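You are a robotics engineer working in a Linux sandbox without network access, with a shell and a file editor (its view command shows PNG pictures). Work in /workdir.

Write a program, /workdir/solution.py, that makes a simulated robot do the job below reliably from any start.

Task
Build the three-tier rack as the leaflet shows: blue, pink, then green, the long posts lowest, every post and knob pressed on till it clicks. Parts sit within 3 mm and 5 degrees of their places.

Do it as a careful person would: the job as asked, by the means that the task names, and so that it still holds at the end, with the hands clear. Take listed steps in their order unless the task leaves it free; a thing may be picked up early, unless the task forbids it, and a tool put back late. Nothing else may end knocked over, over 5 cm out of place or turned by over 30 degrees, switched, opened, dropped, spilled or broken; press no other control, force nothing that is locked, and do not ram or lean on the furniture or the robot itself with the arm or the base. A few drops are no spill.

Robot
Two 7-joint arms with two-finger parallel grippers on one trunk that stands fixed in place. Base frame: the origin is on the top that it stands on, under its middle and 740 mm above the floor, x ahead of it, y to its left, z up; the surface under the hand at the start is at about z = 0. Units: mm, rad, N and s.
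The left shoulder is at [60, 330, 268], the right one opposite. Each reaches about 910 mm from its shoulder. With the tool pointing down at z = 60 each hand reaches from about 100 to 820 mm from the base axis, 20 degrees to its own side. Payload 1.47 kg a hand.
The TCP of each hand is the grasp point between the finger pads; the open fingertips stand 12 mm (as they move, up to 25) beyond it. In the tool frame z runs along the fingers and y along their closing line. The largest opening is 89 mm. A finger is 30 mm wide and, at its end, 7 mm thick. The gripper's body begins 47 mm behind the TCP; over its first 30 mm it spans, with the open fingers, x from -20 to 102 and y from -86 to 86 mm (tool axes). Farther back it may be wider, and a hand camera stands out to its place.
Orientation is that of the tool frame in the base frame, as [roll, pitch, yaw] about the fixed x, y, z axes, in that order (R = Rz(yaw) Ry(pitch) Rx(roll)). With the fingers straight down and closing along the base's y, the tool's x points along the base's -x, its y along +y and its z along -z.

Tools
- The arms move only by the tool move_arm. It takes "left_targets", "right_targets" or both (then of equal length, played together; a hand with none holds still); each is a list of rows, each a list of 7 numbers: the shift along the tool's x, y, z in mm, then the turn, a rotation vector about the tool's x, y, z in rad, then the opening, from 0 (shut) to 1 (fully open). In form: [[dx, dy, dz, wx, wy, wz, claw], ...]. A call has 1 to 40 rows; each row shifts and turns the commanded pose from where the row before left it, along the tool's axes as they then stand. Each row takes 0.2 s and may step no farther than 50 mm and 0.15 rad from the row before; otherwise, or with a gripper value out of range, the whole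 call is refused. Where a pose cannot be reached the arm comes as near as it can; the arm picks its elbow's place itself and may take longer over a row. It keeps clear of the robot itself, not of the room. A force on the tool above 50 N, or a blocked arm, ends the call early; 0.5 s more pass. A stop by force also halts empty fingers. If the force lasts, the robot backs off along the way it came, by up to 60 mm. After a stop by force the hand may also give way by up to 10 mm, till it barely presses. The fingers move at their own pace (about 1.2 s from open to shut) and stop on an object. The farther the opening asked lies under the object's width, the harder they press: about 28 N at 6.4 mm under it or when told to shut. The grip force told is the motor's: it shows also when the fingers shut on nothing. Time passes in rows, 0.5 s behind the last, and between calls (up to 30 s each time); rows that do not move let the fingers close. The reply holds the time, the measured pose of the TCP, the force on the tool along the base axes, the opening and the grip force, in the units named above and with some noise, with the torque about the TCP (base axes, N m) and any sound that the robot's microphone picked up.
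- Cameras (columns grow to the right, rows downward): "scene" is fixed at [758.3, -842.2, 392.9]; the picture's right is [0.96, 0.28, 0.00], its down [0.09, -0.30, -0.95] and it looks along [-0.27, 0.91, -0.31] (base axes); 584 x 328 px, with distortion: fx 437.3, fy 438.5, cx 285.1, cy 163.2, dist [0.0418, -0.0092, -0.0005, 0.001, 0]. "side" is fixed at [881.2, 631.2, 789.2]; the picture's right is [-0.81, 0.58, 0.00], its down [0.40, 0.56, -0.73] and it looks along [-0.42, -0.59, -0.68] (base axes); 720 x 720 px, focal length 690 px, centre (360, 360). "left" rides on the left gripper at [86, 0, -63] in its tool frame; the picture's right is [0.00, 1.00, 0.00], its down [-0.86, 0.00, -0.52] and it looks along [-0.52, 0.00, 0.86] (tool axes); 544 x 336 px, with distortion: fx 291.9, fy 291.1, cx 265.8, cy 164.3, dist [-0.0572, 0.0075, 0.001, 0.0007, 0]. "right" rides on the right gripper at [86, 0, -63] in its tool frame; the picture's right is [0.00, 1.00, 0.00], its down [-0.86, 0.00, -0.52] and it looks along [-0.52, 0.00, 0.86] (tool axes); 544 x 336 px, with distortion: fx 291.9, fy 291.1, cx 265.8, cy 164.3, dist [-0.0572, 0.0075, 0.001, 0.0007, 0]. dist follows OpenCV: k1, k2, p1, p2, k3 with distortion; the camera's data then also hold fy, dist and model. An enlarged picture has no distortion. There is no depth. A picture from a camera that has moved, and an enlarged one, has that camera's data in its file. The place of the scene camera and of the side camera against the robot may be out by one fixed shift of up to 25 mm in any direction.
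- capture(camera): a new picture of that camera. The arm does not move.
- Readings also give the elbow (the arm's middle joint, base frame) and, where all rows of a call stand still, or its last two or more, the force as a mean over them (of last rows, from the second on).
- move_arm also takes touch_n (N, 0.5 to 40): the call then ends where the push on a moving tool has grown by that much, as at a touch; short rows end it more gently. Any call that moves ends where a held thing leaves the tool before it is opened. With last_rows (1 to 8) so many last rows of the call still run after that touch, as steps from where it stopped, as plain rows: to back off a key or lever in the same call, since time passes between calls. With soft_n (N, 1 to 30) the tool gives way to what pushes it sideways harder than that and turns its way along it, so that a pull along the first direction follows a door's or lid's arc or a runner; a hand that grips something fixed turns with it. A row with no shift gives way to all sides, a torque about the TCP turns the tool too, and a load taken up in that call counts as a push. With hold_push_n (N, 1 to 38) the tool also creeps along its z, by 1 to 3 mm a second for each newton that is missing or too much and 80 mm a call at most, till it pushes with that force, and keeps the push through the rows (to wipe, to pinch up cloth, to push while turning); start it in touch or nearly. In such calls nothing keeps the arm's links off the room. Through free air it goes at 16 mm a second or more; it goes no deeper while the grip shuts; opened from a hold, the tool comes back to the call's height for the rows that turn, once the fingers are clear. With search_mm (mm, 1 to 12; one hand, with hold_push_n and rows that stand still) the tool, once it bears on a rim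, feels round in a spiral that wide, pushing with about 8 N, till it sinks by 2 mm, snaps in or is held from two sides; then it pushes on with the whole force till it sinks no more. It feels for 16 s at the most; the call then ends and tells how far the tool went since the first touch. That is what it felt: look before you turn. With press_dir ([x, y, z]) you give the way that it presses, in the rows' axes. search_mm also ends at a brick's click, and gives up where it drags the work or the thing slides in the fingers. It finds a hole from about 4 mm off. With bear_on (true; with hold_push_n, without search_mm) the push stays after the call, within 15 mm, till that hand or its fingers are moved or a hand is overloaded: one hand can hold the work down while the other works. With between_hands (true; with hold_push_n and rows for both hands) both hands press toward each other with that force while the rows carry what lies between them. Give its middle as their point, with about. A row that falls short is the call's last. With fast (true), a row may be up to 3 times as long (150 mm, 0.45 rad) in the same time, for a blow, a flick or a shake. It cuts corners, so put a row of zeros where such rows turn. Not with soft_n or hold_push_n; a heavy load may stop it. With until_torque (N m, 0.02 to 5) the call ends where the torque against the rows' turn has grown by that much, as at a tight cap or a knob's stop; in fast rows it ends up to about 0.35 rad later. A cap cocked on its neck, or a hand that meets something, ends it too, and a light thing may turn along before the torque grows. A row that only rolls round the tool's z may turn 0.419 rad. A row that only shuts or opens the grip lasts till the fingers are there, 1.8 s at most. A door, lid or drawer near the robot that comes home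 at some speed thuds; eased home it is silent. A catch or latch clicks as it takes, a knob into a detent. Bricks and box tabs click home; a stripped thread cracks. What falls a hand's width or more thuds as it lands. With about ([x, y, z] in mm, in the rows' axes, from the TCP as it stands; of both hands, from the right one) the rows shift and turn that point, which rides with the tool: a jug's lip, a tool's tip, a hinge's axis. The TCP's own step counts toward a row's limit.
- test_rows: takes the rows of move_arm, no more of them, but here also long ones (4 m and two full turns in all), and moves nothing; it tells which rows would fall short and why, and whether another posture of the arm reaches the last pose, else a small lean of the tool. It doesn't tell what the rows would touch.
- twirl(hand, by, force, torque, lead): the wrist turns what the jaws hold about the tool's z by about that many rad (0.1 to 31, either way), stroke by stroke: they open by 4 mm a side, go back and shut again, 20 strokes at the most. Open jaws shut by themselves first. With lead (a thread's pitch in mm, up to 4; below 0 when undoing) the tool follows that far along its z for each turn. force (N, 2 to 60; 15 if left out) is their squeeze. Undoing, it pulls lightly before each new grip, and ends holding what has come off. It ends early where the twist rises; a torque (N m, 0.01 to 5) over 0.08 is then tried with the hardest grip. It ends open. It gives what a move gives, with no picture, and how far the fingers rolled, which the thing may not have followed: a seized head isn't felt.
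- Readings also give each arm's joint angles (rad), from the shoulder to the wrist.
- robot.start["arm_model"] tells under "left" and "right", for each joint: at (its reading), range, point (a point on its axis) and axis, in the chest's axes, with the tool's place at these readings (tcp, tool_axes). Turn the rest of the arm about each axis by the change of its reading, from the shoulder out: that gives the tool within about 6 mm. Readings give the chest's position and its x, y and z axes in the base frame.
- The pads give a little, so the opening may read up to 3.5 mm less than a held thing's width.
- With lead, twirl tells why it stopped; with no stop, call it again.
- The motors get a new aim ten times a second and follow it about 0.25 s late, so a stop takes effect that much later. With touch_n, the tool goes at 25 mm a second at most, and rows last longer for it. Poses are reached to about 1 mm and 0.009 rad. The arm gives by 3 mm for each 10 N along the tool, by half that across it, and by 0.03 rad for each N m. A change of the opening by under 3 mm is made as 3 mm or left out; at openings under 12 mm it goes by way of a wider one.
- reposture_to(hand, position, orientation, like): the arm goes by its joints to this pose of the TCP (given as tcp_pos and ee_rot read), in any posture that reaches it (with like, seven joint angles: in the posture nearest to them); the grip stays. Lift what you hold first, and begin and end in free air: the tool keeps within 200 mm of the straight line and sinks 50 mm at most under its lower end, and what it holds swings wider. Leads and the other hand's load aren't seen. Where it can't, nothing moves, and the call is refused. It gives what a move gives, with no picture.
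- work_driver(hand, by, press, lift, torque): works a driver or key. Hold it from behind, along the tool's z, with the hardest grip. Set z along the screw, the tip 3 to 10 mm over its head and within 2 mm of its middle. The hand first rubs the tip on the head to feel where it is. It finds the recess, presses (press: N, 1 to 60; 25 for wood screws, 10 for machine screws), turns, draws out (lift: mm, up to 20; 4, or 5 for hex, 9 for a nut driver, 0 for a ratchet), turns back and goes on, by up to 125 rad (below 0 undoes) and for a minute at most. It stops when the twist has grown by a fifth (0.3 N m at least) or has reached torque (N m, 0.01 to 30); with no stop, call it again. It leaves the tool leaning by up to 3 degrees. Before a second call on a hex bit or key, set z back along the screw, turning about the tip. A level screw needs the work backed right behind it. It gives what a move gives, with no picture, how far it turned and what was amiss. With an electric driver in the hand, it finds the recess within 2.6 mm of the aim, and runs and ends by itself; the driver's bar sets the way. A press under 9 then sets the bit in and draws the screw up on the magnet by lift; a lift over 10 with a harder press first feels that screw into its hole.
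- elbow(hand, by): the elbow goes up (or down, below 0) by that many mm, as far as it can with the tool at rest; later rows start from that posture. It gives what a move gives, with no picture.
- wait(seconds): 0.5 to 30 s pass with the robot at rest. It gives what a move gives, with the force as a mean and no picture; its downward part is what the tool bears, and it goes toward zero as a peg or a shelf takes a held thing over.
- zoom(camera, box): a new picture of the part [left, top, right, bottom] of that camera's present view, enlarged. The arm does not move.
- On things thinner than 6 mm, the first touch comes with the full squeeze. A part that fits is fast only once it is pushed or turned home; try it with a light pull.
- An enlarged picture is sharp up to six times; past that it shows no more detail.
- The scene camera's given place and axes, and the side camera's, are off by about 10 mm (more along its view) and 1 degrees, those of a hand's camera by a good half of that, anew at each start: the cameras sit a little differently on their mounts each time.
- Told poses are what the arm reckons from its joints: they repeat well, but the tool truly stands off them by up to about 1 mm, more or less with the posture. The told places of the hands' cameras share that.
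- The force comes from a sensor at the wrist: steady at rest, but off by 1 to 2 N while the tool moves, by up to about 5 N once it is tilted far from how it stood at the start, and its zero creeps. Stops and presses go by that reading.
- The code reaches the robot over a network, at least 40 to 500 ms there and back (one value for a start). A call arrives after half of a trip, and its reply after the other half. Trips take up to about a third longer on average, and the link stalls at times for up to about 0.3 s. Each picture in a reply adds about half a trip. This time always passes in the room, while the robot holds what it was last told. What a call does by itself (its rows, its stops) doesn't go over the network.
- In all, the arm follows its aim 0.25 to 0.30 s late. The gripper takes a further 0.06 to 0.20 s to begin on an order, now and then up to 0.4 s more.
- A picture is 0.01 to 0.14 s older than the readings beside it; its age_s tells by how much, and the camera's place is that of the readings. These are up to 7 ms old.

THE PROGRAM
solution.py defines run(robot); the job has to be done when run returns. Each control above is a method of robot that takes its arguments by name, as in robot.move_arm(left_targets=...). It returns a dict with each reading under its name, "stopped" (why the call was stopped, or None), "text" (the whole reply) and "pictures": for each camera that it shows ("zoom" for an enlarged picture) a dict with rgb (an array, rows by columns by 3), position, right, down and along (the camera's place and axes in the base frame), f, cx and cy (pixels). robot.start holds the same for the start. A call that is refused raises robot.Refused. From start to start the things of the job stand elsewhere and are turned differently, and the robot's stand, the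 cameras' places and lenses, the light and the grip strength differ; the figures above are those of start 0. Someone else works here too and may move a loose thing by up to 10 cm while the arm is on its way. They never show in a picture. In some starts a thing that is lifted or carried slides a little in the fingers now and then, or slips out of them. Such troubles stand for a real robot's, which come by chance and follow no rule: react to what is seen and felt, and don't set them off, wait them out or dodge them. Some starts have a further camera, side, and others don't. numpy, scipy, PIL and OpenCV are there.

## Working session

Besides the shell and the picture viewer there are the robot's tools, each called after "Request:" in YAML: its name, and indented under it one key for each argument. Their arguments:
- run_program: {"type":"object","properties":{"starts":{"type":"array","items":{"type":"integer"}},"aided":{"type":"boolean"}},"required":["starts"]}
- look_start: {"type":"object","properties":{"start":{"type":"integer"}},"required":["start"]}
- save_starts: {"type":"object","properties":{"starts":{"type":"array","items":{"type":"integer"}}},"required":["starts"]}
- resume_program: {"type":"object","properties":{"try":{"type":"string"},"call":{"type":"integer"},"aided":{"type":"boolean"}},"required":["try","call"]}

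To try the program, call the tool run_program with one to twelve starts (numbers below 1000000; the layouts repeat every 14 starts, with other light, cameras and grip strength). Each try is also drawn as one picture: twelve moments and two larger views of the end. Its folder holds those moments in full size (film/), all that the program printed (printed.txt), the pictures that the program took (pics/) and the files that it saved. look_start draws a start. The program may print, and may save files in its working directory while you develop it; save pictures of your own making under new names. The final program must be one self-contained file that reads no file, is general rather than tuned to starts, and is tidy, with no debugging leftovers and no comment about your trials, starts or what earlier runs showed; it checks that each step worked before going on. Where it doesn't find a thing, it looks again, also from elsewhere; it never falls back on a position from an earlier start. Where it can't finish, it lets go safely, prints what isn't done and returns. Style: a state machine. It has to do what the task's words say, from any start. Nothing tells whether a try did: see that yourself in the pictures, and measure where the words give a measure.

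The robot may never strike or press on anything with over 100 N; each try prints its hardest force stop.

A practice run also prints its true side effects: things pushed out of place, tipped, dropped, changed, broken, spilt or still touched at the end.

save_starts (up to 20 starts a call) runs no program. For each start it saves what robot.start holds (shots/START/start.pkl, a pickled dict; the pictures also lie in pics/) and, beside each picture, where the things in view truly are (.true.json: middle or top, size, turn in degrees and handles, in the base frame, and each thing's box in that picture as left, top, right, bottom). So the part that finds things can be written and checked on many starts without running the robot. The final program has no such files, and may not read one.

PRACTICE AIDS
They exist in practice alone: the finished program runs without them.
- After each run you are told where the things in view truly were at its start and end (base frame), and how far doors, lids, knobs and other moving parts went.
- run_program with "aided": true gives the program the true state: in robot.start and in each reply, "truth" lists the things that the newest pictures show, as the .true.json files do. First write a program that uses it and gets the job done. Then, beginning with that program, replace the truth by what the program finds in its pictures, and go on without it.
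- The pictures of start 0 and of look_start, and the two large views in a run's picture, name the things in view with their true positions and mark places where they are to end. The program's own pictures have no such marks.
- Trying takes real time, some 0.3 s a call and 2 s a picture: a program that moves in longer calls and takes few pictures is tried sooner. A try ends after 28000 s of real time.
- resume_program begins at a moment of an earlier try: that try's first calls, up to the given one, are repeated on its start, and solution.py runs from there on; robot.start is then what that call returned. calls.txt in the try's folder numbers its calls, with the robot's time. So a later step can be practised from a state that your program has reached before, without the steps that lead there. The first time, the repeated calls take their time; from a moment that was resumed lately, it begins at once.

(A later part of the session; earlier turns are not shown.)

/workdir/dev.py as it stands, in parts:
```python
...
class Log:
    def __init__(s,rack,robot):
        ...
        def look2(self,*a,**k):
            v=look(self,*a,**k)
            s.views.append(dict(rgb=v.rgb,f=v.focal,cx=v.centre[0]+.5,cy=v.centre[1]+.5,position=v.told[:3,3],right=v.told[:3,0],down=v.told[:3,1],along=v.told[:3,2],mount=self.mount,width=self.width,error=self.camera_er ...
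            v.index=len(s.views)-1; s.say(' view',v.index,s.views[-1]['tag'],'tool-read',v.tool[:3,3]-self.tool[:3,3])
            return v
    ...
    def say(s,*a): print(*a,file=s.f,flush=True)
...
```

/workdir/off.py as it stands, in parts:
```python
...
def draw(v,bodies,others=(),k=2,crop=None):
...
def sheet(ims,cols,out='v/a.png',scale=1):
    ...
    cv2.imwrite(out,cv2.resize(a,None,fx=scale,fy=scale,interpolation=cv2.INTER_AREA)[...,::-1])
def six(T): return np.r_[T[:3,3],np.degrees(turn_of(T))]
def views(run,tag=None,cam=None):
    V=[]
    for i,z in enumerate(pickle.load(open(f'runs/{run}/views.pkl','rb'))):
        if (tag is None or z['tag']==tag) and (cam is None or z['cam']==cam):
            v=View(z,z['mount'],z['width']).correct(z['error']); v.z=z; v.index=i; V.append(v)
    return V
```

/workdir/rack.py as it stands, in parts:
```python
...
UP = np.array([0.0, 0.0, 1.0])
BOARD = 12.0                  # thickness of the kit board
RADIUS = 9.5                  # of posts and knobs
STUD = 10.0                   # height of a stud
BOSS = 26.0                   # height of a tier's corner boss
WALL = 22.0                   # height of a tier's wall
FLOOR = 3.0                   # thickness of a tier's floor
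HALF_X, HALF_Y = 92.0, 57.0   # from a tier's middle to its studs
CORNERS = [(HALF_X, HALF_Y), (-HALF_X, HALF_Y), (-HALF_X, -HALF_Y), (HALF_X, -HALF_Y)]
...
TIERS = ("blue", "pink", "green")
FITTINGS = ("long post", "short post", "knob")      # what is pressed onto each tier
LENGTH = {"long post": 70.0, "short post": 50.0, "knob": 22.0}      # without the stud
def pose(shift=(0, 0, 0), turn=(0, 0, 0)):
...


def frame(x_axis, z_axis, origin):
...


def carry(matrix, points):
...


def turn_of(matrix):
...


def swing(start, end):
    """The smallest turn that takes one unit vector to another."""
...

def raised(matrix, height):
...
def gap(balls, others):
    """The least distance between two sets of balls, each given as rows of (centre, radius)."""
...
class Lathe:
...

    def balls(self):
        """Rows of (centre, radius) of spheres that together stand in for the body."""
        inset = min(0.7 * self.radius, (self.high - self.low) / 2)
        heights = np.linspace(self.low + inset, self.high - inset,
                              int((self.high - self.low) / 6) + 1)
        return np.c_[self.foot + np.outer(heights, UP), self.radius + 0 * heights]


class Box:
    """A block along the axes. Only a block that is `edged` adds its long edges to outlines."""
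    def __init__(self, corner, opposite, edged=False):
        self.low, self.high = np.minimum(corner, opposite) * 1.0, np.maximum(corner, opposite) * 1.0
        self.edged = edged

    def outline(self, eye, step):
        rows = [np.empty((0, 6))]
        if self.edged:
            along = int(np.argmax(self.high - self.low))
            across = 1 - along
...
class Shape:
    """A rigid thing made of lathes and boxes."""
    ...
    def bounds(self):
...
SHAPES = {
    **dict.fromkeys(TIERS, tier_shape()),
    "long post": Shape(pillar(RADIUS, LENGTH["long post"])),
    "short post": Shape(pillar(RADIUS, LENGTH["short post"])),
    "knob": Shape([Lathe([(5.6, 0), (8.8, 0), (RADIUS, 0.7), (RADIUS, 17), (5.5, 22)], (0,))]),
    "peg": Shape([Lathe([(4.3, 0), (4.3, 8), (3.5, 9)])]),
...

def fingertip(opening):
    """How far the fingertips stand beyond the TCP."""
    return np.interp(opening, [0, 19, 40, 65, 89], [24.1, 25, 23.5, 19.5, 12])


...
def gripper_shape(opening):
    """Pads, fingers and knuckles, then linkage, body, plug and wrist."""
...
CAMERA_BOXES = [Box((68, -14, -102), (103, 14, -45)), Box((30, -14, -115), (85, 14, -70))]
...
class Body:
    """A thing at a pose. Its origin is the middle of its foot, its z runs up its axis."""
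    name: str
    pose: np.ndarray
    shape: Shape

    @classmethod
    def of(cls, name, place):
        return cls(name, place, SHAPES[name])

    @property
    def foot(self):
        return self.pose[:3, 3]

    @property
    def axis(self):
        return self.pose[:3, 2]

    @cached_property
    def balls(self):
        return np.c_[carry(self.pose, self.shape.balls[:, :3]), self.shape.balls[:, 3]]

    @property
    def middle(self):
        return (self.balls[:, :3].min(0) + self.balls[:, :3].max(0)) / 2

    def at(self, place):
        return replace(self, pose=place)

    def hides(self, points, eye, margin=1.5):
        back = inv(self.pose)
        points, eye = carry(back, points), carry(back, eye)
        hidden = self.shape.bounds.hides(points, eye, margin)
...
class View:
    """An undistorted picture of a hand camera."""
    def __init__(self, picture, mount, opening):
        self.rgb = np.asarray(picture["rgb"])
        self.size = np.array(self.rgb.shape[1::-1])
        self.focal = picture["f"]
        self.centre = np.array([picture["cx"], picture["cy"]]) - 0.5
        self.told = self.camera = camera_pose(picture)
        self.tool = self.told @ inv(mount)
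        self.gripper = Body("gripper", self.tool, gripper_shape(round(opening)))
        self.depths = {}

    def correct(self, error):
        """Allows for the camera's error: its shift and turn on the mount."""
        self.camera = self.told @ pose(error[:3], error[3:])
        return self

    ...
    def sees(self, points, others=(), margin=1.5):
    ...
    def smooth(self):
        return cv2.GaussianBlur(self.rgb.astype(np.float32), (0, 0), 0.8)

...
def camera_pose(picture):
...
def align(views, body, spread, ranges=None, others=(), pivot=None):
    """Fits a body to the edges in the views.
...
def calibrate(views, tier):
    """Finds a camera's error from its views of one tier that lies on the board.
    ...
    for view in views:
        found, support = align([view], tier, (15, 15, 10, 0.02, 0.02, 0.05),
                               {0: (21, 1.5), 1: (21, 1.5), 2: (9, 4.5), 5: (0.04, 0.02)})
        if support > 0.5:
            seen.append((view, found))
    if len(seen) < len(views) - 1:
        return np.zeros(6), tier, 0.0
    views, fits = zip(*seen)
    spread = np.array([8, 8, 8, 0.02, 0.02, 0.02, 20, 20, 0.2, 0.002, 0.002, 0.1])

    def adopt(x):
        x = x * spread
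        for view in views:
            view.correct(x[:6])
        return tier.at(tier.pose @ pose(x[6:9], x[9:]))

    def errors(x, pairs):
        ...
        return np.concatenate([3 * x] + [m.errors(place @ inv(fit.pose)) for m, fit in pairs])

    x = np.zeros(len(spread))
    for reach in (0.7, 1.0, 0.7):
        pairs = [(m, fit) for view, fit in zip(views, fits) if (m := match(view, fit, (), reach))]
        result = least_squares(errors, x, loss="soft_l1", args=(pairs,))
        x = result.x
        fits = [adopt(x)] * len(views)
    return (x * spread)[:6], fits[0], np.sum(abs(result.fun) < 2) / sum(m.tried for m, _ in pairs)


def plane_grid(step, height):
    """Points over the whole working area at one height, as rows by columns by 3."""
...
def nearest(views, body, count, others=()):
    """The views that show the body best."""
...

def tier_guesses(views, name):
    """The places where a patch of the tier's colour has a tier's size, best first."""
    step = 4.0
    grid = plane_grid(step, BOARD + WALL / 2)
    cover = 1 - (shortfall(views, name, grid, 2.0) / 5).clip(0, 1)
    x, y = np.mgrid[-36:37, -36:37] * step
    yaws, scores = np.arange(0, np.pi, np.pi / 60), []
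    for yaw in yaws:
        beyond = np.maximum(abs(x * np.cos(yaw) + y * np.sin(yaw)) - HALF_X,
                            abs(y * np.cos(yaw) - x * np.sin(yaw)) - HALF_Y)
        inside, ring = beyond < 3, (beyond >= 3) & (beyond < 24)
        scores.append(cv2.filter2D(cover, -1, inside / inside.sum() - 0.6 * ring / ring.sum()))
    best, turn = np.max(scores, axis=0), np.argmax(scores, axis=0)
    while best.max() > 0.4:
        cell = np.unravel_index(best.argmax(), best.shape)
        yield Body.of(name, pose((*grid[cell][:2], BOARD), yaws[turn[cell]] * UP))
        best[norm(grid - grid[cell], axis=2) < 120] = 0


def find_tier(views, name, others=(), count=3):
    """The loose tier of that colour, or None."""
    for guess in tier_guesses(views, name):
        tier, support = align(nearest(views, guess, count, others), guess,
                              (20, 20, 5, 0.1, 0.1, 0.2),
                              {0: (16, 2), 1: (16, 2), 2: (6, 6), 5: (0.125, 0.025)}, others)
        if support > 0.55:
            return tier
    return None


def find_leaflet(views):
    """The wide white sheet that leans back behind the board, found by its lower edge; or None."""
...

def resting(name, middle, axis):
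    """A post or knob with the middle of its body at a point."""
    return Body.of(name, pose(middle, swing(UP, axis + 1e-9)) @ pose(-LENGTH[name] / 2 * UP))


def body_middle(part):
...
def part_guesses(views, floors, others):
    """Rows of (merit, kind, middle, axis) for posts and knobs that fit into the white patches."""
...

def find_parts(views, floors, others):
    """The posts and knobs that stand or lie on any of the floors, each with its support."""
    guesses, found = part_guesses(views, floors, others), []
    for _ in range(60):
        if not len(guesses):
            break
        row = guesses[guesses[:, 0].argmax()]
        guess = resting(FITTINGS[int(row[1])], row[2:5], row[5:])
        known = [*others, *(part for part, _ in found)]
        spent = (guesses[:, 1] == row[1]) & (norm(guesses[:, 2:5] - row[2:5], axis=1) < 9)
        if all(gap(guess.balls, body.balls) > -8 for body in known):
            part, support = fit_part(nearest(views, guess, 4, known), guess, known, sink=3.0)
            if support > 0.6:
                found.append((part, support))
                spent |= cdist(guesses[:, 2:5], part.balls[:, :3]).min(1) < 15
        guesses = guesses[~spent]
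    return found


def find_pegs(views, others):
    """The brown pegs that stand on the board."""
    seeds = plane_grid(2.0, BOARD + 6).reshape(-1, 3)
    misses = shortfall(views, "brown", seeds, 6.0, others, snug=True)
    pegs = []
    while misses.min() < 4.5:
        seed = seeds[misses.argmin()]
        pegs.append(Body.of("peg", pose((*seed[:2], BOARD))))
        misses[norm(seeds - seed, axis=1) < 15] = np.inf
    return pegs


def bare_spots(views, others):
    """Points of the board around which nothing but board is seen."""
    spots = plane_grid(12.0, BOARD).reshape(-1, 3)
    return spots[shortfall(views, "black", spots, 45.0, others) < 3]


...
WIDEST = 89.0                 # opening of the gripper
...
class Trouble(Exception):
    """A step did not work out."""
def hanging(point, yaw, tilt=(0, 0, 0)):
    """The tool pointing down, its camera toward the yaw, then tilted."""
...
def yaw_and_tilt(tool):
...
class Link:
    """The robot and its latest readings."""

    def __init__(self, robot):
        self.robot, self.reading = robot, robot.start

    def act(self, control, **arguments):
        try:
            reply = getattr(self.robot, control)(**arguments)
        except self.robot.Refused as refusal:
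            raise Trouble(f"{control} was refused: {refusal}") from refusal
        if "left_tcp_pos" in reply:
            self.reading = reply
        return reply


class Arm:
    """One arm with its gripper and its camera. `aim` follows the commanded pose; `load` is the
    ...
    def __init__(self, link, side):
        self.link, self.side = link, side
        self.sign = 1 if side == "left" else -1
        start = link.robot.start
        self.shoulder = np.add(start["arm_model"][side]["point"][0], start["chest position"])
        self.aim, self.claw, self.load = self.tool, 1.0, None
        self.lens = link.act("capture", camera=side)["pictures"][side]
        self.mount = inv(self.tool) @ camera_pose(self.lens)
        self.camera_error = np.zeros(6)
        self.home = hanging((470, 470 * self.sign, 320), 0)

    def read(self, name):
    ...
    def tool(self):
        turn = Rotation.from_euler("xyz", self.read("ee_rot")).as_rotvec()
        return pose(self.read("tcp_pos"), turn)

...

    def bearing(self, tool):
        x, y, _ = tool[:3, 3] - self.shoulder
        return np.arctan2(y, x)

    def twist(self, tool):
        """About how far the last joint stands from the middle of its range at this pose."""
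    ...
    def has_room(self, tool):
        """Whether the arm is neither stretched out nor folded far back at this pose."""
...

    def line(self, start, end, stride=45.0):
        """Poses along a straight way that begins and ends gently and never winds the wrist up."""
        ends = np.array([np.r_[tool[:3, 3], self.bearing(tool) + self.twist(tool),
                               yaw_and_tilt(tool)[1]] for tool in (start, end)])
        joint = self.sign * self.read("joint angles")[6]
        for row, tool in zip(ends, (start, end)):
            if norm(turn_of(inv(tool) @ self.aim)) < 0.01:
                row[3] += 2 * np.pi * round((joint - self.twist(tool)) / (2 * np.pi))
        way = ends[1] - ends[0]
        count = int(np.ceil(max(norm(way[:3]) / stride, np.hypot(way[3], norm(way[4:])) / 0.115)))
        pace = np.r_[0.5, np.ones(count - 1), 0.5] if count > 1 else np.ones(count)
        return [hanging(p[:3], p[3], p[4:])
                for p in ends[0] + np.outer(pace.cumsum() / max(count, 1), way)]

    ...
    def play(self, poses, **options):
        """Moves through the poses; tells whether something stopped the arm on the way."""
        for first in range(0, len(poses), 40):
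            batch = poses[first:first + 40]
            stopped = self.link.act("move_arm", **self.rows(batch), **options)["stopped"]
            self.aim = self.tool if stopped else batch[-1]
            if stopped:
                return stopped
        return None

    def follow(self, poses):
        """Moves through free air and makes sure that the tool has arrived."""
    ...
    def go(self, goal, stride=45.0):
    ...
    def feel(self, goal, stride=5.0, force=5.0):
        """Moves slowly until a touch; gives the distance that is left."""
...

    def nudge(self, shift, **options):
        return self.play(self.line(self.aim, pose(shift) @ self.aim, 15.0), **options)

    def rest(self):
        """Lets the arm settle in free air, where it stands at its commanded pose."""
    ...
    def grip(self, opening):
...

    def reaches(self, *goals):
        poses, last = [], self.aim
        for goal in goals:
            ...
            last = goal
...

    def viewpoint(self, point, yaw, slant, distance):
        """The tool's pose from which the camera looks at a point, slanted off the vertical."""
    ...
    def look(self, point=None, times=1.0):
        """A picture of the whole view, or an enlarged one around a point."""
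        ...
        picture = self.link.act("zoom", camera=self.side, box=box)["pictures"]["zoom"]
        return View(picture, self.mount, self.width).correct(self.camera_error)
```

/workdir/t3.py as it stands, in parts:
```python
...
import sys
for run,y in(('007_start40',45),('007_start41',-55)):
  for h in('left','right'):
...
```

View /workdir/v/a.png

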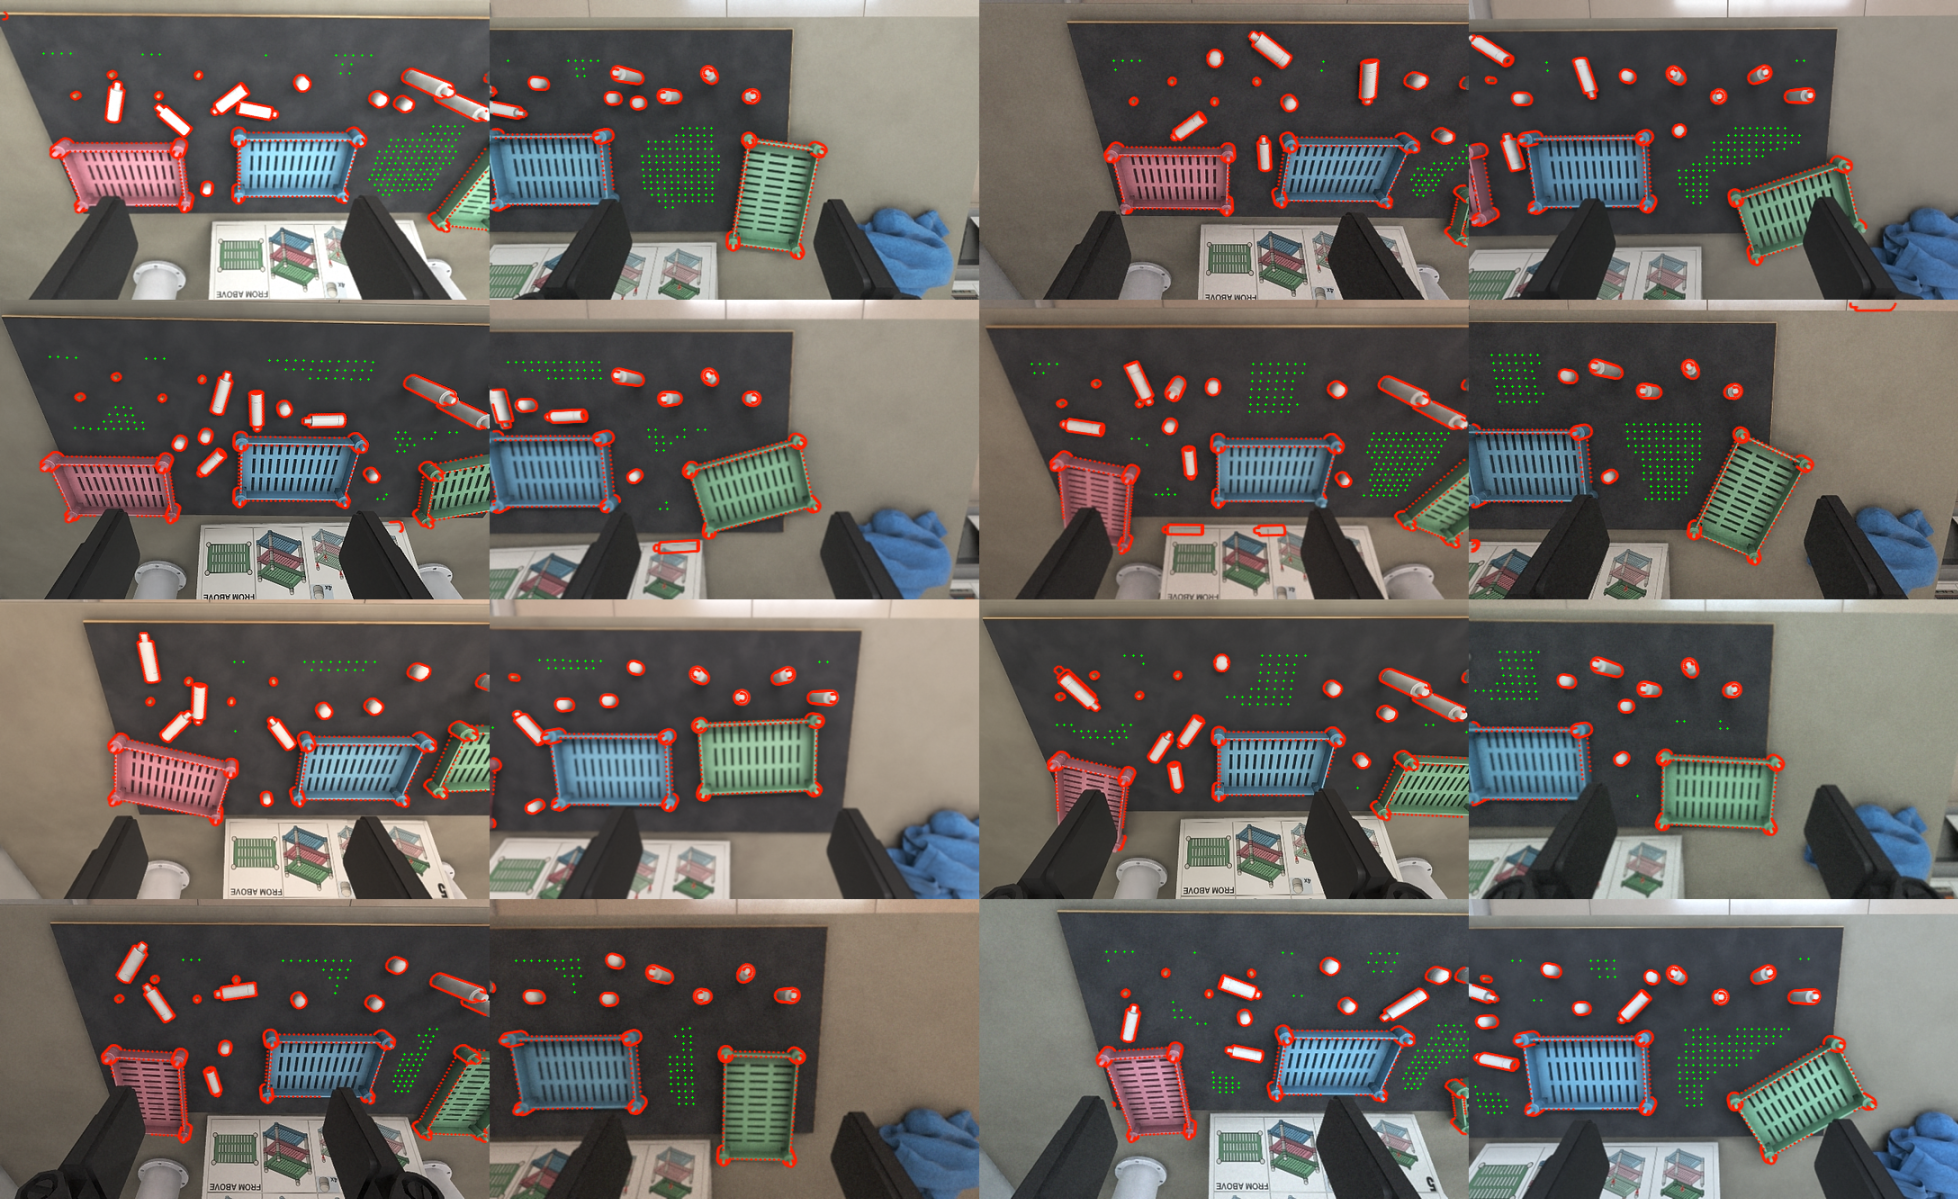

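```bash
cd /workdir && cat > t7.py <<'E'
import sys,glob,os,types
src=open('rack.py').read()
def variant(gamma,focal,z=0.2):
    s=src.replace('self.focal = picture["f"]','self.f0=self.focal = picture["f"]').replace('pose(error[:3], error[3:])\n        return self','pose(error[:3], error[3:6]); self.focal=self.f0*(1+(error[6] if len(error)>6 else 0))\n        return self')
    s=s.replace('0.02, 0.02, 0.02, 20, 20, 0.2,','0.02, 0.02, 0.02, %g, 20, 20, %g,'%(focal,z)).replace('x[:6]','x[:7]').replace('pose(x[6:9], x[9:])','pose(x[7:10], x[10:])').replace('spread)[:6]','spread)[:7]')
    s=s.replace('cv2.GaussianBlur(self.rgb.astype(np.float32)','cv2.GaussianBlur(255*(self.rgb.astype(np.float32)/255)**%g'%gamma)
    m=types.ModuleType('r'); sys.modules['r']=m; exec(s,m.__dict__); return m
import off; from off import *
for run in('007_start40','008_start42','008_start51','008_start52'):
  for h in('left','right'):
    for g,f,k in((1,1e-6,0),(1,1e-6,3),(2.2,1e-6,3),(1,.03,3)):
        m=variant(g,f); off.View=m.View
        y=[t for t in views(run,'cal')[0].z['truth'] if 'blue r' in t['name']][0]['centre'][1]
        blue=m.Body.of('blue',pose((410,y,12),(0,0,np.pi/2)))
        c,T,s=m.calibrate(views(run,'cal',h)+(m.nearest(views(run,'survey',h),blue,k) if k else []),blue)
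        print(run,h,g,f,k,c*[1,1,1,100,100,100,100],six(T.pose),'%.3f'%s)
E
python3 t7.py
```

```text
007_start40 left 1 1e-06 0 [-1.21  4.91  7.86  0.68  0.59  0.31  0.  ] [409.54  44.65  12.01   0.09  -0.01  89.8 ] 0.883
007_start40 left 1 1e-06 3 [-1.88  4.74  7.76  0.58  0.88  0.17 -0.  ] [409.53  44.63  12.12   0.12   0.01  89.93] 0.859
007_start40 left 2.2 1e-06 3 [-1.83  5.01  7.51  0.67  0.85  0.21 -0.  ] [409.51  44.63  12.     0.11   0.03  89.91] 0.812
007_start40 left 1 0.03 3 [-1.86  4.73  7.82  0.58  0.87  0.17 -0.03] [409.53  44.64  12.12   0.12   0.01  89.93] 0.860
007_start40 right 1 1e-06 0 [ 2.6   1.32 -5.28  0.89  0.07 -0.11 -0.  ] [410.01  45.11  12.19   0.13  -0.06  90.05] 0.911
007_start40 right 1 1e-06 3 [ 2.58  1.24 -5.44  0.81  0.07 -0.15 -0.  ] [409.99  45.11  12.41   0.15  -0.01  90.08] 0.884
007_start40 right 2.2 1e-06 3 [ 2.43  1.44 -5.68  0.88  0.14 -0.16 -0.  ] [410.    45.1   12.25   0.15   0.    90.1 ] 0.826
007_start40 right 1 0.03 3 [ 2.58  1.23 -5.46  0.81  0.08 -0.14  0.  ] [410.    45.11  12.41   0.15  -0.01  90.08] 0.884
008_start42 left 1 1e-06 0 [-1.53 -0.9   5.99  0.64  0.4  -0.42 -0.  ] [410.76  44.14  13.02  -0.12   0.04  89.76] 0.898
008_start42 left 1 1e-06 3 [-2.09 -0.99  5.91  0.58  0.63 -0.65 -0.  ] [410.75  44.12  13.09  -0.12   0.05  89.93] 0.875
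008_start42 left 2.2 1e-06 3 [-2.08 -0.8   5.78  0.64  0.63 -0.61 -0.  ] [410.75  44.12  13.13  -0.11   0.07  89.91] 0.815
008_start42 left 1 0.03 3 [-1.91 -0.97  6.65  0.6   0.56 -0.63 -0.36] [410.76  44.13  13.13  -0.09   0.06  89.9 ] 0.872
008_start42 right 1 1e-06 0 [-0.76 -5.06 -7.31  0.16 -0.    0.64 -0.  ] [409.74  45.9   13.9    0.04  -0.03  89.92] 0.880
008_start42 right 1 1e-06 3 [-1.1  -5.24 -7.36  0.07  0.14  0.46  0.  ] [409.74  45.9   13.99   0.07  -0.01  90.06] 0.864
008_start42 right 2.2 1e-06 3 [-1.29 -4.89 -7.72  0.2   0.22  0.44 -0.  ] [409.73  45.91  13.68   0.05  -0.02  90.1 ] 0.773
008_start42 right 1 0.03 3 [-1.02 -5.25 -7.63  0.06  0.1   0.46  0.12] [409.73  45.9   13.99   0.07  -0.01  90.05] 0.863
008_start51 left 1 1e-06 0 [ 4.13  6.53 -1.61  0.75 -0.45  1.08  0.  ] [409.47  45.81  13.18   0.12   0.1   89.64] 0.903
008_start51 left 1 1e-06 3 [ 3.47  6.56 -1.79  0.73 -0.15  0.32 -0.  ] [409.45  45.81  13.42   0.15   0.03  90.1 ] 0.866
008_start51 left 2.2 1e-06 3 [ 3.46  6.7  -1.95  0.77 -0.15  0.33 -0.  ] [409.45  45.8   13.39   0.16   0.05  90.09] 0.801
008_start51 left 1 0.03 3 [ 3.48  6.56 -1.77  0.73 -0.15  0.32 -0.01] [409.45  45.81  13.42   0.15   0.03  90.1 ] 0.866
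008_start51 right 1 1e-06 0 [-2.83  8.61 -2.69  0.32  1.   -0.54 -0.  ] [409.26  44.78  14.39  -0.03   0.06  89.7 ] 0.844
008_start51 right 1 1e-06 3 [-3.72  8.28 -2.65  0.18  1.37 -0.75  0.  ] [409.27  44.74  14.46   0.01   0.14  89.88] 0.836
008_start51 right 2.2 1e-06 3 [-3.86  8.83 -3.04  0.37  1.43 -0.79  0.  ] [409.25  44.72  14.13  -0.02   0.1   89.92] 0.747
008_start51 right 1 0.03 3 [-3.44  8.28 -3.78  0.15  1.25 -0.72  0.51] [409.24  44.75  14.45  -0.02   0.11  89.85] 0.839
008_start52 left 1 1e-06 0 [ 3.27  6.77 -8.81  1.22 -0.56  0.13  0.  ] [409.54  -4.79  13.27   0.09   0.13  89.48] 0.891
008_start52 left 1 1e-06 3 [ 2.48  6.85 -8.97  1.22 -0.22 -0.69  0.  ] [409.55  -4.81  13.44   0.09   0.07  89.99] 0.864
008_start52 left 2.2 1e-06 3 [ 2.47  7.08 -9.07  1.31 -0.22 -0.64 -0.  ] [409.56  -4.82  13.35   0.09   0.08  89.95] 0.791
008_start52 left 1 0.03 3 [ 2.48  6.85 -8.98  1.22 -0.22 -0.69  0.  ] [409.55  -4.81  13.44   0.09   0.07  89.99] 0.865
008_start52 right 1 1e-06 0 [-1.68 -3.28  5.14  0.03  0.56  0.62  0.  ] [409.99  -4.41  12.86   0.03  -0.02  90.11] 0.874
008_start52 right 1 1e-06 3 [-1.49 -3.71  5.09 -0.18  0.48  0.8   0.  ] [409.98  -4.41  12.99   0.06   0.02  90.  ] 0.859
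008_start52 right 2.2 1e-06 3 [-1.59 -3.13  4.63  0.03  0.52  0.71 -0.  ] [409.98  -4.41  12.8    0.06  -0.    90.06] 0.756
008_start52 right 1 0.03 3 [-1.34 -3.71  4.55 -0.19  0.42  0.81  0.25] [409.97  -4.41  12.97   0.06   0.01  89.99] 0.857
```

```bash
cd /workdir && python3 - <<'E'
s=open('src/2_vision.py').read()
a=s.index('        self.told = self.camera'); b=s.index('    @property\n    def eye')
s=s[:a]+'''        self.told, self.mount, self.opening = camera_pose(picture), mount, round(opening)
        self.depths = {}
        self.correct(np.zeros(6))

    def correct(self, error, bias=(0, 0, 0)):
        """Allows for the camera's shift and turn on its mount, and for the arm's own offset."""
        self.camera = pose(bias) @ self.told @ pose(error[:3], error[3:])
        self.tool = pose(bias) @ self.told @ inv(self.mount)
        self.gripper = Body("gripper", self.tool, gripper_shape(self.opening))
        return self

'''+s[b:]
open('src/2_vision.py','w').write(s)

s=open('src/3_finding.py').read()
a=s.index('def find_parts'); b=s.index('def find_pegs')
s=s[:a]+'''def find_parts(views, floors, others):
    """The posts and knobs that stand or lie on any of the floors, the surest first."""
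    guesses, found = part_guesses(views, floors, others), {}
    for _ in range(50):
        if not len(guesses):
            break
        row = guesses[guesses[:, 0].argmax()]
        guess = resting(FITTINGS[int(row[1])], row[2:5], row[5:])
        known = [*others, *found]
        spent = (guesses[:, 1] == row[1]) & (norm(guesses[:, 2:5] - row[2:5], axis=1) < 9)
        if gap(guess.balls, balls_of(known)) > -8:
            part, support = fit_part(nearest(views, guess, 4, known), guess, known, sink=3.0)
            if support > 0.6 and gap(part.balls, balls_of(found)) > -5:
                found[part] = support
                spent |= cdist(guesses[:, 2:4], part.balls[:, :2]).min(1) < 14
        guesses = guesses[~spent]
    return sorted(found, key=found.get, reverse=True)


'''+s[b:]
s=s.replace('''def tier_guesses(views, name):''','''def tier_guesses(views, name, height):''').replace('plane_grid(step, BOARD + WALL / 2)','plane_grid(step, height + WALL / 2)').replace('pose((*grid[cell][:2], BOARD), yaws','pose((*grid[cell][:2], height), yaws')
s=s.replace('def find_tier(views, name, others=(), count=3):','def find_tier(views, name, height, others=(), count=3):').replace('"""The loose tier of that colour, or None."""','"""The tier of that colour whose foot is at about that height, or None."""').replace('tier_guesses(views, name):\n        tier','tier_guesses(views, name, height):\n        tier').replace('spots, 45.0','spots, 36.0')
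open('src/3_finding.py','w').write(s)

s=open('src/1_geometry.py').read()
s=s.rstrip('\n')+'''


def balls_of(bodies):
    return np.vstack([np.empty((0, 4))] + [body.balls for body in bodies])

'''
s=s.replace('''def fingertip(''','''def storey(level):
    """How high the foot of a tier stands above the foot of the rack."""
    return sum(BOSS + LENGTH[name] for name in FITTINGS[:level])


def seat_of(level, corner):
    return np.array([*CORNERS[corner], storey(level) + BOSS])


@lru_cache(maxsize=None)
def rack_shape(level, corners, lowest=0):
    """The rack up to the tier of that level, with fittings on the given corners of that tier."""
    solids = []
    for each in range(lowest, level + 1):
        solids += [solid.at(storey(each) * UP) for solid in SHAPES[TIERS[each]].solids]
        solids += [solid.at(seat_of(each, corner)) for solid in SHAPES[FITTINGS[each]].solids
                   for corner in (corners if each == level else range(4))]
    return Shape(solids)


def fingertip(''')
s=s.replace('''        self.edged = edged

''','''        self.edged = edged

    def at(self, shift):
        return Box(self.low + shift, self.high + shift, self.edged)

''')
s=s.replace('''    def balls(self):
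        size = self.high''','''    def distance(self, centres, radii):
        outside = np.maximum(self.low - centres, centres - self.high).clip(0)
        return (norm(outside, axis=1) - radii).min(initial=np.inf)

    def balls(self):
        size = self.high''')
open('src/1_geometry.py','w').write(s)

s=open('src/4_arms.py').read()
s=s.replace('''        self.robot, self.reading = robot, robot.start
''','''        self.robot, self.reading, self.clicks = robot, robot.start, 0
''').replace('''            self.reading = reply
''','''            self.reading = reply
        self.clicks += any(sound in str(reply.get("heard")) for sound in ("snap", "click"))
''').replace('"""The robot and its latest readings."""','"""The robot, its latest readings and the number of clicks that it has heard."""')
a=s.index('        self.aim, self.claw, self.load = self.tool'); b=s.index('        self.home =')
s=s[:a]+'''        self.camera_error, self.bias = np.zeros(6), np.zeros(3)
        self.aim, self.claw, self.load = self.tool, 1.0, None
        self.lens = link.act("capture", camera=side)["pictures"][side]
        self.mounts = [inv(self.tool) @ camera_pose(self.lens)]
'''+s[b:]
s=s.replace('return pose(self.read("tcp_pos"), turn)','return pose(self.read("tcp_pos") + self.bias, turn)')
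s=s.replace('''    def bearing(self''','''    @property
    def mount(self):
        """The camera's told pose in the tool's frame."""
        mean = np.mean(self.mounts, axis=0)
        return pose(mean[:3, 3], turn_of(mean))

    @property
    def gripper(self):
        return Body("gripper", self.tool, gripper_shape(round(self.width)))

    @property
    def carried(self):
        return self.load.at(self.tool @ self.load.pose)

    def bearing(self''')
s=s.replace('''    def line(self, start''','''    def unfolded(self, tool):
        """The pose, moved away from the shoulder if the elbow needs that."""
        bearing = self.bearing(tool)
        options = (pose((out * np.cos(bearing), out * np.sin(bearing), 0)) @ tool
                   for out in range(0, 150, 3))
        return next(filter(self.has_room, options), tool)

    def line(self, start''').replace('stride=45.0','stride=40.0')
s=s.replace('''            self.aim = self.tool if stopped else batch[-1]
''','''            self.aim = self.tool if stopped else batch[-1]
            if self.load and not self.holds(self.load):
                name, self.load = self.load.name, None
                raise Trouble(f"the {name} slipped out of the {self.side} hand")
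''')
s=s.replace('''    def reaches(self''','''    def holds(self, body):
        low, high = (1.2, 7.0) if body.name in TIERS else (2 * RADIUS - 4, 2 * RADIUS + 2.5)
        return low < self.width < high

    def take(self, body):
        self.grip(0)
        if not self.holds(body):
            raise Trouble(f"the {self.side} hand did not get hold of the {body.name}")
        self.load = body.at(inv(self.tool) @ body.pose)

    def release(self, opening):
        self.load = None
        self.grip(opening)

    def creep(self, place, heights):
        """Lowers the load through these heights above a pose, taking up the joints' play."""
        shift, spin = np.zeros(3), 0.0
        for height in heights:
            goal = pose(shift) @ raised(place, height) @ pose(turn=spin * UP) @ inv(self.load.pose)
            if stopped := self.play(self.line(self.aim, goal, 10.0) + [goal]):
                raise Trouble(f"the {self.side} arm was stopped: {stopped}")
            shift += 0.7 * (place[:3, 3] - self.carried.foot) * (1, 1, 0)
            spin += 0.7 * turn_of(inv(self.carried.pose) @ place)[2] * (self.load.name in TIERS)

    def press(self, limit, tare, clicks):
        """Pushes straight down, step by step, until a further click or the force limit. The arm
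        bends outward as it pushes, so each step also leans against that."""
        start, anchor = self.aim, self.tool[:3, 3]
        bearing = self.bearing(start)
        lean = np.array([-0.4 * np.cos(bearing), -0.4 * np.sin(bearing), -1])
        for _ in range(10):
            push = self.force - tare
            if self.link.clicks > clicks or push[2] > limit or anchor[2] - self.tool[2, 3] > 9:
                break
            drift = (self.tool[:3, 3] - anchor - 0.5 * push).clip(-2, 2) * (1, 1, 0)
            if self.play([pose(3.5 * lean - 0.7 * drift) @ self.aim] * 2):
                return
        self.play(self.line(self.aim, start, 8.0) + [start])

    def reaches(self''')
s=s.replace('''        return View(picture, self.mount, self.width).correct(self.camera_error)''','''        self.mounts.append(inv(self.tool) @ pose(self.bias) @ camera_pose(picture))
        return View(picture, self.mount, self.width).correct(self.camera_error, self.bias)''')
a=s.index('    def nudge'); b=s.index('    def rest')
s=s[:a]+s[b:]
open('src/4_arms.py','w').write(s)
E
cat > src/5_planning.py <<'E'

# -------------------------------------------------------------------------------- planning

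PAD = 16.0                    # half the width of a finger pad
GRIP_DEPTH = 22.0             # how much of an upright post's body the pads cover
HOVER = 55.0                  # height above a grasp from which the hand looks once more
TWIST_LIMIT = 2.6             # of the last joint, from the middle of its range
ENOUGH, PLENTY = 5.0, 18.0    # clearances


def clearance(tool, opening, balls, load=None):
    """The room that the hand and its load have. The fingers need a third of what the rest needs."""
    balls = balls[norm(balls[:, :3] - carry(tool, -90 * UP), axis=1) < 300]
    centres = carry(inv(tool), balls[:, :3])
    boxes = gripper_shape(round(opening)).solids + CAMERA_BOXES
    room = [box.distance(centres, balls[:, 3]) * (3 if box.high[2] > 0 else 1) for box in boxes]
    if load:
        room.append(load.shape.bounds.distance(carry(inv(load.pose), centres), balls[:, 3]))
    return min(room)


@dataclass
class Grasp:
    arm: Arm
    body: Body
    tool: np.ndarray
    opening: float
    merit: float


def pinch(tips, yaw, pitch):
    """The tool's pose with the middle between its closed fingertips at a point."""
    return hanging(tips, yaw) @ pose(turn=(0, pitch, 0)) @ pose(-fingertip(2 * RADIUS) * UP)


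def is_upright(body):
    return body.axis[2] > 0.9


def holds_on(body, anywhere):
    """The ways to hold a thing, as (cost, tool pose). Unless it may be held anywhere, a lying part
    is taken by its socket end, which leaves the other end free for the other hand."""
    if body.name in TIERS:
        spots = [(abs(x) / 5, (x, y, 6), 0) for x in (0, -20, 20, -45, 45) for y in (HALF_Y, -HALF_Y)]
        spots += [(12, (x, 0, 6), np.pi / 2) for x in (HALF_X, -HALF_X)]
        for (cost, tips, yaw), flip in product(spots, (0, np.pi)):
            yield cost, body.pose @ pinch(tips, yaw + flip, 0)
        return
    length = LENGTH[body.name]
    for pitch in (0, 0.18, -0.18, 0.35, -0.35):
        cost, dip = 25 * abs(pitch), 2.5 + PAD * np.sin(abs(pitch))
        if is_upright(body):
            tips = carry(body.pose, max(length - GRIP_DEPTH, dip, 5) * UP)
            for yaw in np.arange(24) * np.pi / 12:
                yield cost, pinch(tips, yaw, pitch)
        else:
            places = np.arange(-5, length + 6, 5) if anywhere else (0, 5, -5)
            for along, flip in product(places, (0, np.pi)):
                tips = carry(body.pose, along * UP) + (dip - RADIUS) * UP
                yield (cost + abs(along - anywhere * length / 2) / 8,
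                       pinch(tips, np.arctan2(body.axis[1], body.axis[0]) + flip, pitch))


def working_yaw(arm):
    """The yaw at which the camera looks along the board, so that white parts stand out."""
    return -1.3 * arm.sign


def best_grasp(arms, body, obstacles, anywhere=False, near=None):
    """The roomiest and most natural grasp, or None. With `near`, one close to that tool pose."""
    balls = balls_of(obstacles)
    options = []
    for arm, (cost, tool) in product(arms, holds_on(body, anywhere)):
        if abs(arm.twist(tool)) < TWIST_LIMIT and arm.has_room(tool):
            across = max(0, -arm.sign * tool[1, 3])
            liked = working_yaw(arm) if near is None else yaw_and_tilt(near)[0]
            turn = abs(wrap(yaw_and_tilt(tool)[0] - liked)) * (1 if near is None else 10)
            options.append((cost + turn + across / 10, arm, tool))
    best = None
    for cost, arm, tool in sorted(options, key=lambda option: option[0]):
        for spare, tight in ((15, 0), (9, 2), (5, 6)):
            if best and best.merit >= PLENTY - cost - tight:
                continue
            opening = (3 if body.name in TIERS else 2 * RADIUS) + spare
            room = PLENTY
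            for height in (0, 25, 60, 110, 170):
                if room >= ENOUGH:
                    room = min(room, clearance(raised(tool, height), opening, balls))
            if room >= ENOUGH and (best is None or room - cost - tight > best.merit):
                best = Grasp(arm, body, tool, opening, room - cost - tight)
    return best


def route(arm, goal, obstacles):
    """The lowest way to the goal that keeps the hand and its load clear of everything."""
    balls = balls_of(obstacles)
    opening = max(arm.width, arm.claw * WIDEST)

    def room(tool):
        return clearance(tool, opening, balls, arm.load)

    def level(tool, height):
        return raised(tool, max(0, height - tool[2, 3]))

    ends = [(tool[:3, 3], min(room(tool), PLENTY) - 4) for tool in (arm.aim, goal)]
    best, best_spare = None, -PLENTY
    for height in np.arange(min(arm.aim[2, 3], goal[2, 3]), 440, 20):
        stops = [arm.aim, level(arm.aim, height), level(goal, height), goal]
        poses = [arm.unfolded(tool) for a, b in zip(stops, stops[1:]) for tool in arm.line(a, b, 20)]
        spare = min((room(tool) - min(30, *(need + norm(tool[:2, 3] - point[:2]) / 3
                                            for point, need in ends)) for tool in poses), default=0)
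        if spare > best_spare:
            best, best_spare = stops, spare
        if spare >= 0:
            break
    if best is None:
        raise Trouble(f"the {arm.side} arm has no clear way")
    return [arm.unfolded(tool) for a, b in zip(best, best[1:]) for tool in arm.line(a, b)] + [goal]


def upright_pose(arm, foot, yaw):
    """Where the load is when it stands upright on a point and the hand is turned to that yaw."""
    load = hanging(foot, yaw) @ arm.load.pose
    return pose(foot, swing(load[:3, 2], UP)) @ pose(turn=turn_of(load))


def taking_pose(part):
    """The pose in which a hand takes a part over by its top end, its camera to the front."""
    forward = np.array([1.0, 0, 0]) - part.axis * part.axis[0]
    tips = carry(part.pose, (LENGTH[part.name] - GRIP_DEPTH) * UP)
    return frame(forward / norm(forward), -part.axis, tips + fingertip(2 * RADIUS) * part.axis)


def meeting_pose(giver, taker, rack, obstacles):
    """Where the giver holds its part out, top end up and toward the taker."""
    balls = balls_of(obstacles)
    axis, approach = np.sqrt(0.5) * np.array([[0, -giver.sign, 1], [0, -giver.sign, -1]])
    across = UP - giver.load.axis * giver.load.axis[2]
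    in_hand = frame(across / norm(across), giver.load.axis, body_middle(giver.load))
    for z, y, x in product((140, 190, 240, 290), (250, 290, 200), (450, 500, 410)):
        tool = frame(approach, axis, (x, rack.foot[1] + giver.sign * y, z)) @ inv(in_hand)
        taking = taking_pose(giver.load.at(tool @ giver.load.pose))
        hands = ((giver, tool), (taker, taking), (taker, taking @ pose(-HOVER * UP)))
        if all(arm.has_room(hand) and clearance(hand, 40, balls) > 30 for arm, hand in hands):
            return tool
    raise Trouble("there is no room to pass the part from hand to hand")

E
cat > src/6_machine.py <<'E'

# --------------------------------------------------------------------------- state machine

MOST_TROUBLES = 14


class State(Enum):
    CALIBRATE = auto()
    SURVEY = auto()
    PLAN = auto()
    PICK = auto()
    SET_ASIDE = auto()
    HAND_OVER = auto()
    FIT_PART = auto()
    PRESS_HOME = auto()
    FIT_TIER = auto()
    INSPECT = auto()
    RECOVER = auto()
    GIVE_UP = auto()
    DONE = auto()


class Builder:
    """Holds what is known of the table. Each state is a method that gives the next state."""

    def __init__(self, robot):
        self.link = Link(robot)
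        self.arms = [Arm(self.link, "left"), Arm(self.link, "right")]
        self.base = None              # pose of the blue tier, once the cameras are calibrated
        self.level = 0                # of the topmost tier of the rack
        self.occupied = set()         # corners of that tier that bear a post or knob
        self.fixed = set()            # those of them that are pressed home
        self.loose, self.fixtures, self.spots = [], [], []
        self.unchecked = []           # loose parts that the rack may yet put out of reach
        self.grasp, self.after_pick = None, None
        self.troubles, self.last_trouble = 0, ""

    def run(self):
        state = State.CALIBRATE
        while state is not State.DONE:
            try:
                state = getattr(self, state.name.lower())()
            except Trouble as trouble:
                print(f"{state.name}: {trouble}")
                self.troubles, self.last_trouble = self.troubles + 1, str(trouble)
                state = State.RECOVER if self.troubles <= MOST_TROUBLES else State.GIVE_UP

    # What is where

    @property
    def rack(self):
        return Body("rack", self.base, rack_shape(self.level, frozenset(self.occupied)))

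    @property
    def rack_top(self):
        return Body("rack", self.base, rack_shape(self.level, frozenset(self.occupied), self.level))

    def seat(self, corner):
        return carry(self.base, seat_of(self.level, corner))

    def obstacles(self, *but):
        if self.base is None:
            return self.fixtures
        return [self.rack, *self.fixtures, *(body for body in self.loose if body not in but)]

    def partner(self, arm):
        return self.arms[1 - self.arms.index(arm)]

    def track_rack(self, views, others=(), roam=8.0):
        """Measures where the rack, which stands loose, now is."""
        top = self.rack_top
        ranges = {0: (roam, 1), 1: (roam, 1), 5: (roam / 130, 0.012)} if roam else None
        top, support = align(views, top, (10, 10, 0.15, 0.001, 0.001, 0.1), ranges, others)
        if support < 0.45:
            raise Trouble("the rack is not where it was")
        self.stand_rack(top.pose @ pose(storey(self.level) * UP))

    def stand_rack(self, top):
        self.base = pose(top[:3, 3] - storey(self.level) * UP, np.arctan2(top[1, 0], top[0, 0]) * UP)

    def bears_part(self, views, corner):
        """Whether a post or knob is seen standing on that corner of the topmost tier."""
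        part = Body.of(FITTINGS[self.level], pose(self.seat(corner)))
        part, support = align(nearest(views, part, 4), part, (1, 1, 2, 0.03, 0.03, 0.01))
        head = carry(part.pose, [(0, 0, LENGTH[part.name] - 3)])
        pale = [view.is_pale(head[0]) for view in views if view.sees(head, margin=0)[0]]
        return support > 0.5 and sum(pale) >= 0.7 * len(pale)

    # Moving about

    def travel(self, arm, goal, alone=True):
        """Goes to a pose over whatever is in the way; unless told otherwise, the other arm parks."""
        other = self.partner(arm)
        if alone:
            self.park(other)
        arm.follow(route(arm, goal, [*self.obstacles(), other.gripper]))

    def park(self, arm):
        if not np.allclose(arm.aim, arm.home):
            self.travel(arm, arm.home, alone=False)

    def look_around(self):
        """Pictures of the whole table from above, for each arm. They are taken from other places
        after each trouble."""
        views = {}
        dx, dy = 25 * np.sin(2.4 * self.troubles), 35 * np.sin(1.3 * self.troubles)
        for arm in self.arms:
            self.park(arm)
        for arm in self.arms:
            arm.claw, views[arm] = 1.0, []
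            for y, slant in ((450, 0.2), (340, 0.54), (250, 0.2), (140, 0.54), (50, 0.0)):
                spot = (445 + dx, arm.sign * (y + dy), BOARD)
                arm.go(arm.unfolded(arm.viewpoint(spot, 0, slant, 410)))
                views[arm].append(arm.look())
            arm.go(arm.home)
        return views

    def take_stock(self, views):
        """Finds the rack and everything that is not yet on it."""
        leaflet = find_leaflet(views)
        fixtures = [leaflet] if leaflet else [b for b in self.fixtures if b.name == "leaflet"]
        top = find_tier(views, TIERS[self.level], BOARD + storey(self.level), fixtures)
        if top is None:
            raise Trouble("the rack is not to be seen")
        if top.pose[:3, 0] @ self.base[:3, 0] < 0:
            top = top.at(top.pose @ pose(turn=np.pi * UP))
        self.stand_rack(raised(top.pose, BOARD + storey(self.level) - top.foot[2]))
        self.occupied = {c for c in range(4) if c in self.fixed or self.bears_part(views, c)}
        known = [self.rack, *fixtures]
        tiers = [find_tier(views, name, BOARD, known) for name in TIERS[self.level + 1:]]
        self.loose = [tier for tier in tiers if tier]
        floors = {0.0, BOARD, BOARD + (storey(self.level) + FLOOR) * (self.level > 0)}
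        parts = find_parts(views, floors, known + self.loose)
        for level in range(self.level, 3):
            wanted = 4 - len(self.occupied) * (level == self.level)
            self.loose += [part for part in parts if part.name == FITTINGS[level]][:wanted]
        self.fixtures = fixtures + find_pegs(views, known + self.loose)
        self.spots = bare_spots(views, known + self.loose)
        self.unchecked = [body for body in self.loose if body.name in FITTINGS]

    # States

    def calibrate(self):
        """Each hand looks at the blue tier from several sides, to learn its camera's error."""
        views = self.look_around()
        everything = sum(views.values(), [])
        self.fixtures = [body for body in [find_leaflet(everything)] if body]
        blue = find_tier(everything, "blue", BOARD, self.fixtures, count=1)
        if blue is None:
            raise Trouble("the blue tier is not to be seen")
        blue = blue.at(pose((*blue.foot[:2], BOARD), turn_of(blue.pose) * UP))
        found = {}
        for arm in self.arms:
            close = []
            for yaw, slant in ((-0.2, 0.05), (-1.7, 0.54), (-0.7, 0.75), (0.3, 0.54), (1.4, 0.54)):
                goal = arm.viewpoint(blue.middle, yaw * arm.sign, slant, 215 + 50 * slant)
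                self.travel(arm, arm.unfolded(goal))
                close.append(arm.look())
            self.park(arm)
            error, found[arm], support = calibrate(close + nearest(views[arm], blue, 3), blue)
            if support < 0.6:
                raise Trouble(f"the {arm.side} camera's views of the blue tier do not agree")
            arm.camera_error = error
        foot = np.r_[np.mean([tier.foot[:2] for tier in found.values()], axis=0), BOARD]
        if any(norm(foot - tier.foot) > 5 for tier in found.values()):
            raise Trouble("the two cameras do not agree")
        for arm, tier in found.items():
            arm.bias = foot - tier.foot
            arm.aim = arm.home = pose(arm.bias) @ arm.aim
            self.stand_rack(pose(arm.bias) @ tier.pose)
            for view in views[arm]:
                view.correct(arm.camera_error, arm.bias)
        self.take_stock(everything)
        return State.PLAN

    def survey(self):
        self.take_stock(sum(self.look_around().values(), []))
        return State.PLAN

    def later_grasp(self, part, *but):
        """The grasp that a part will have when its turn comes, with the rack built up to there."""
        level = FITTINGS.index(part.name)
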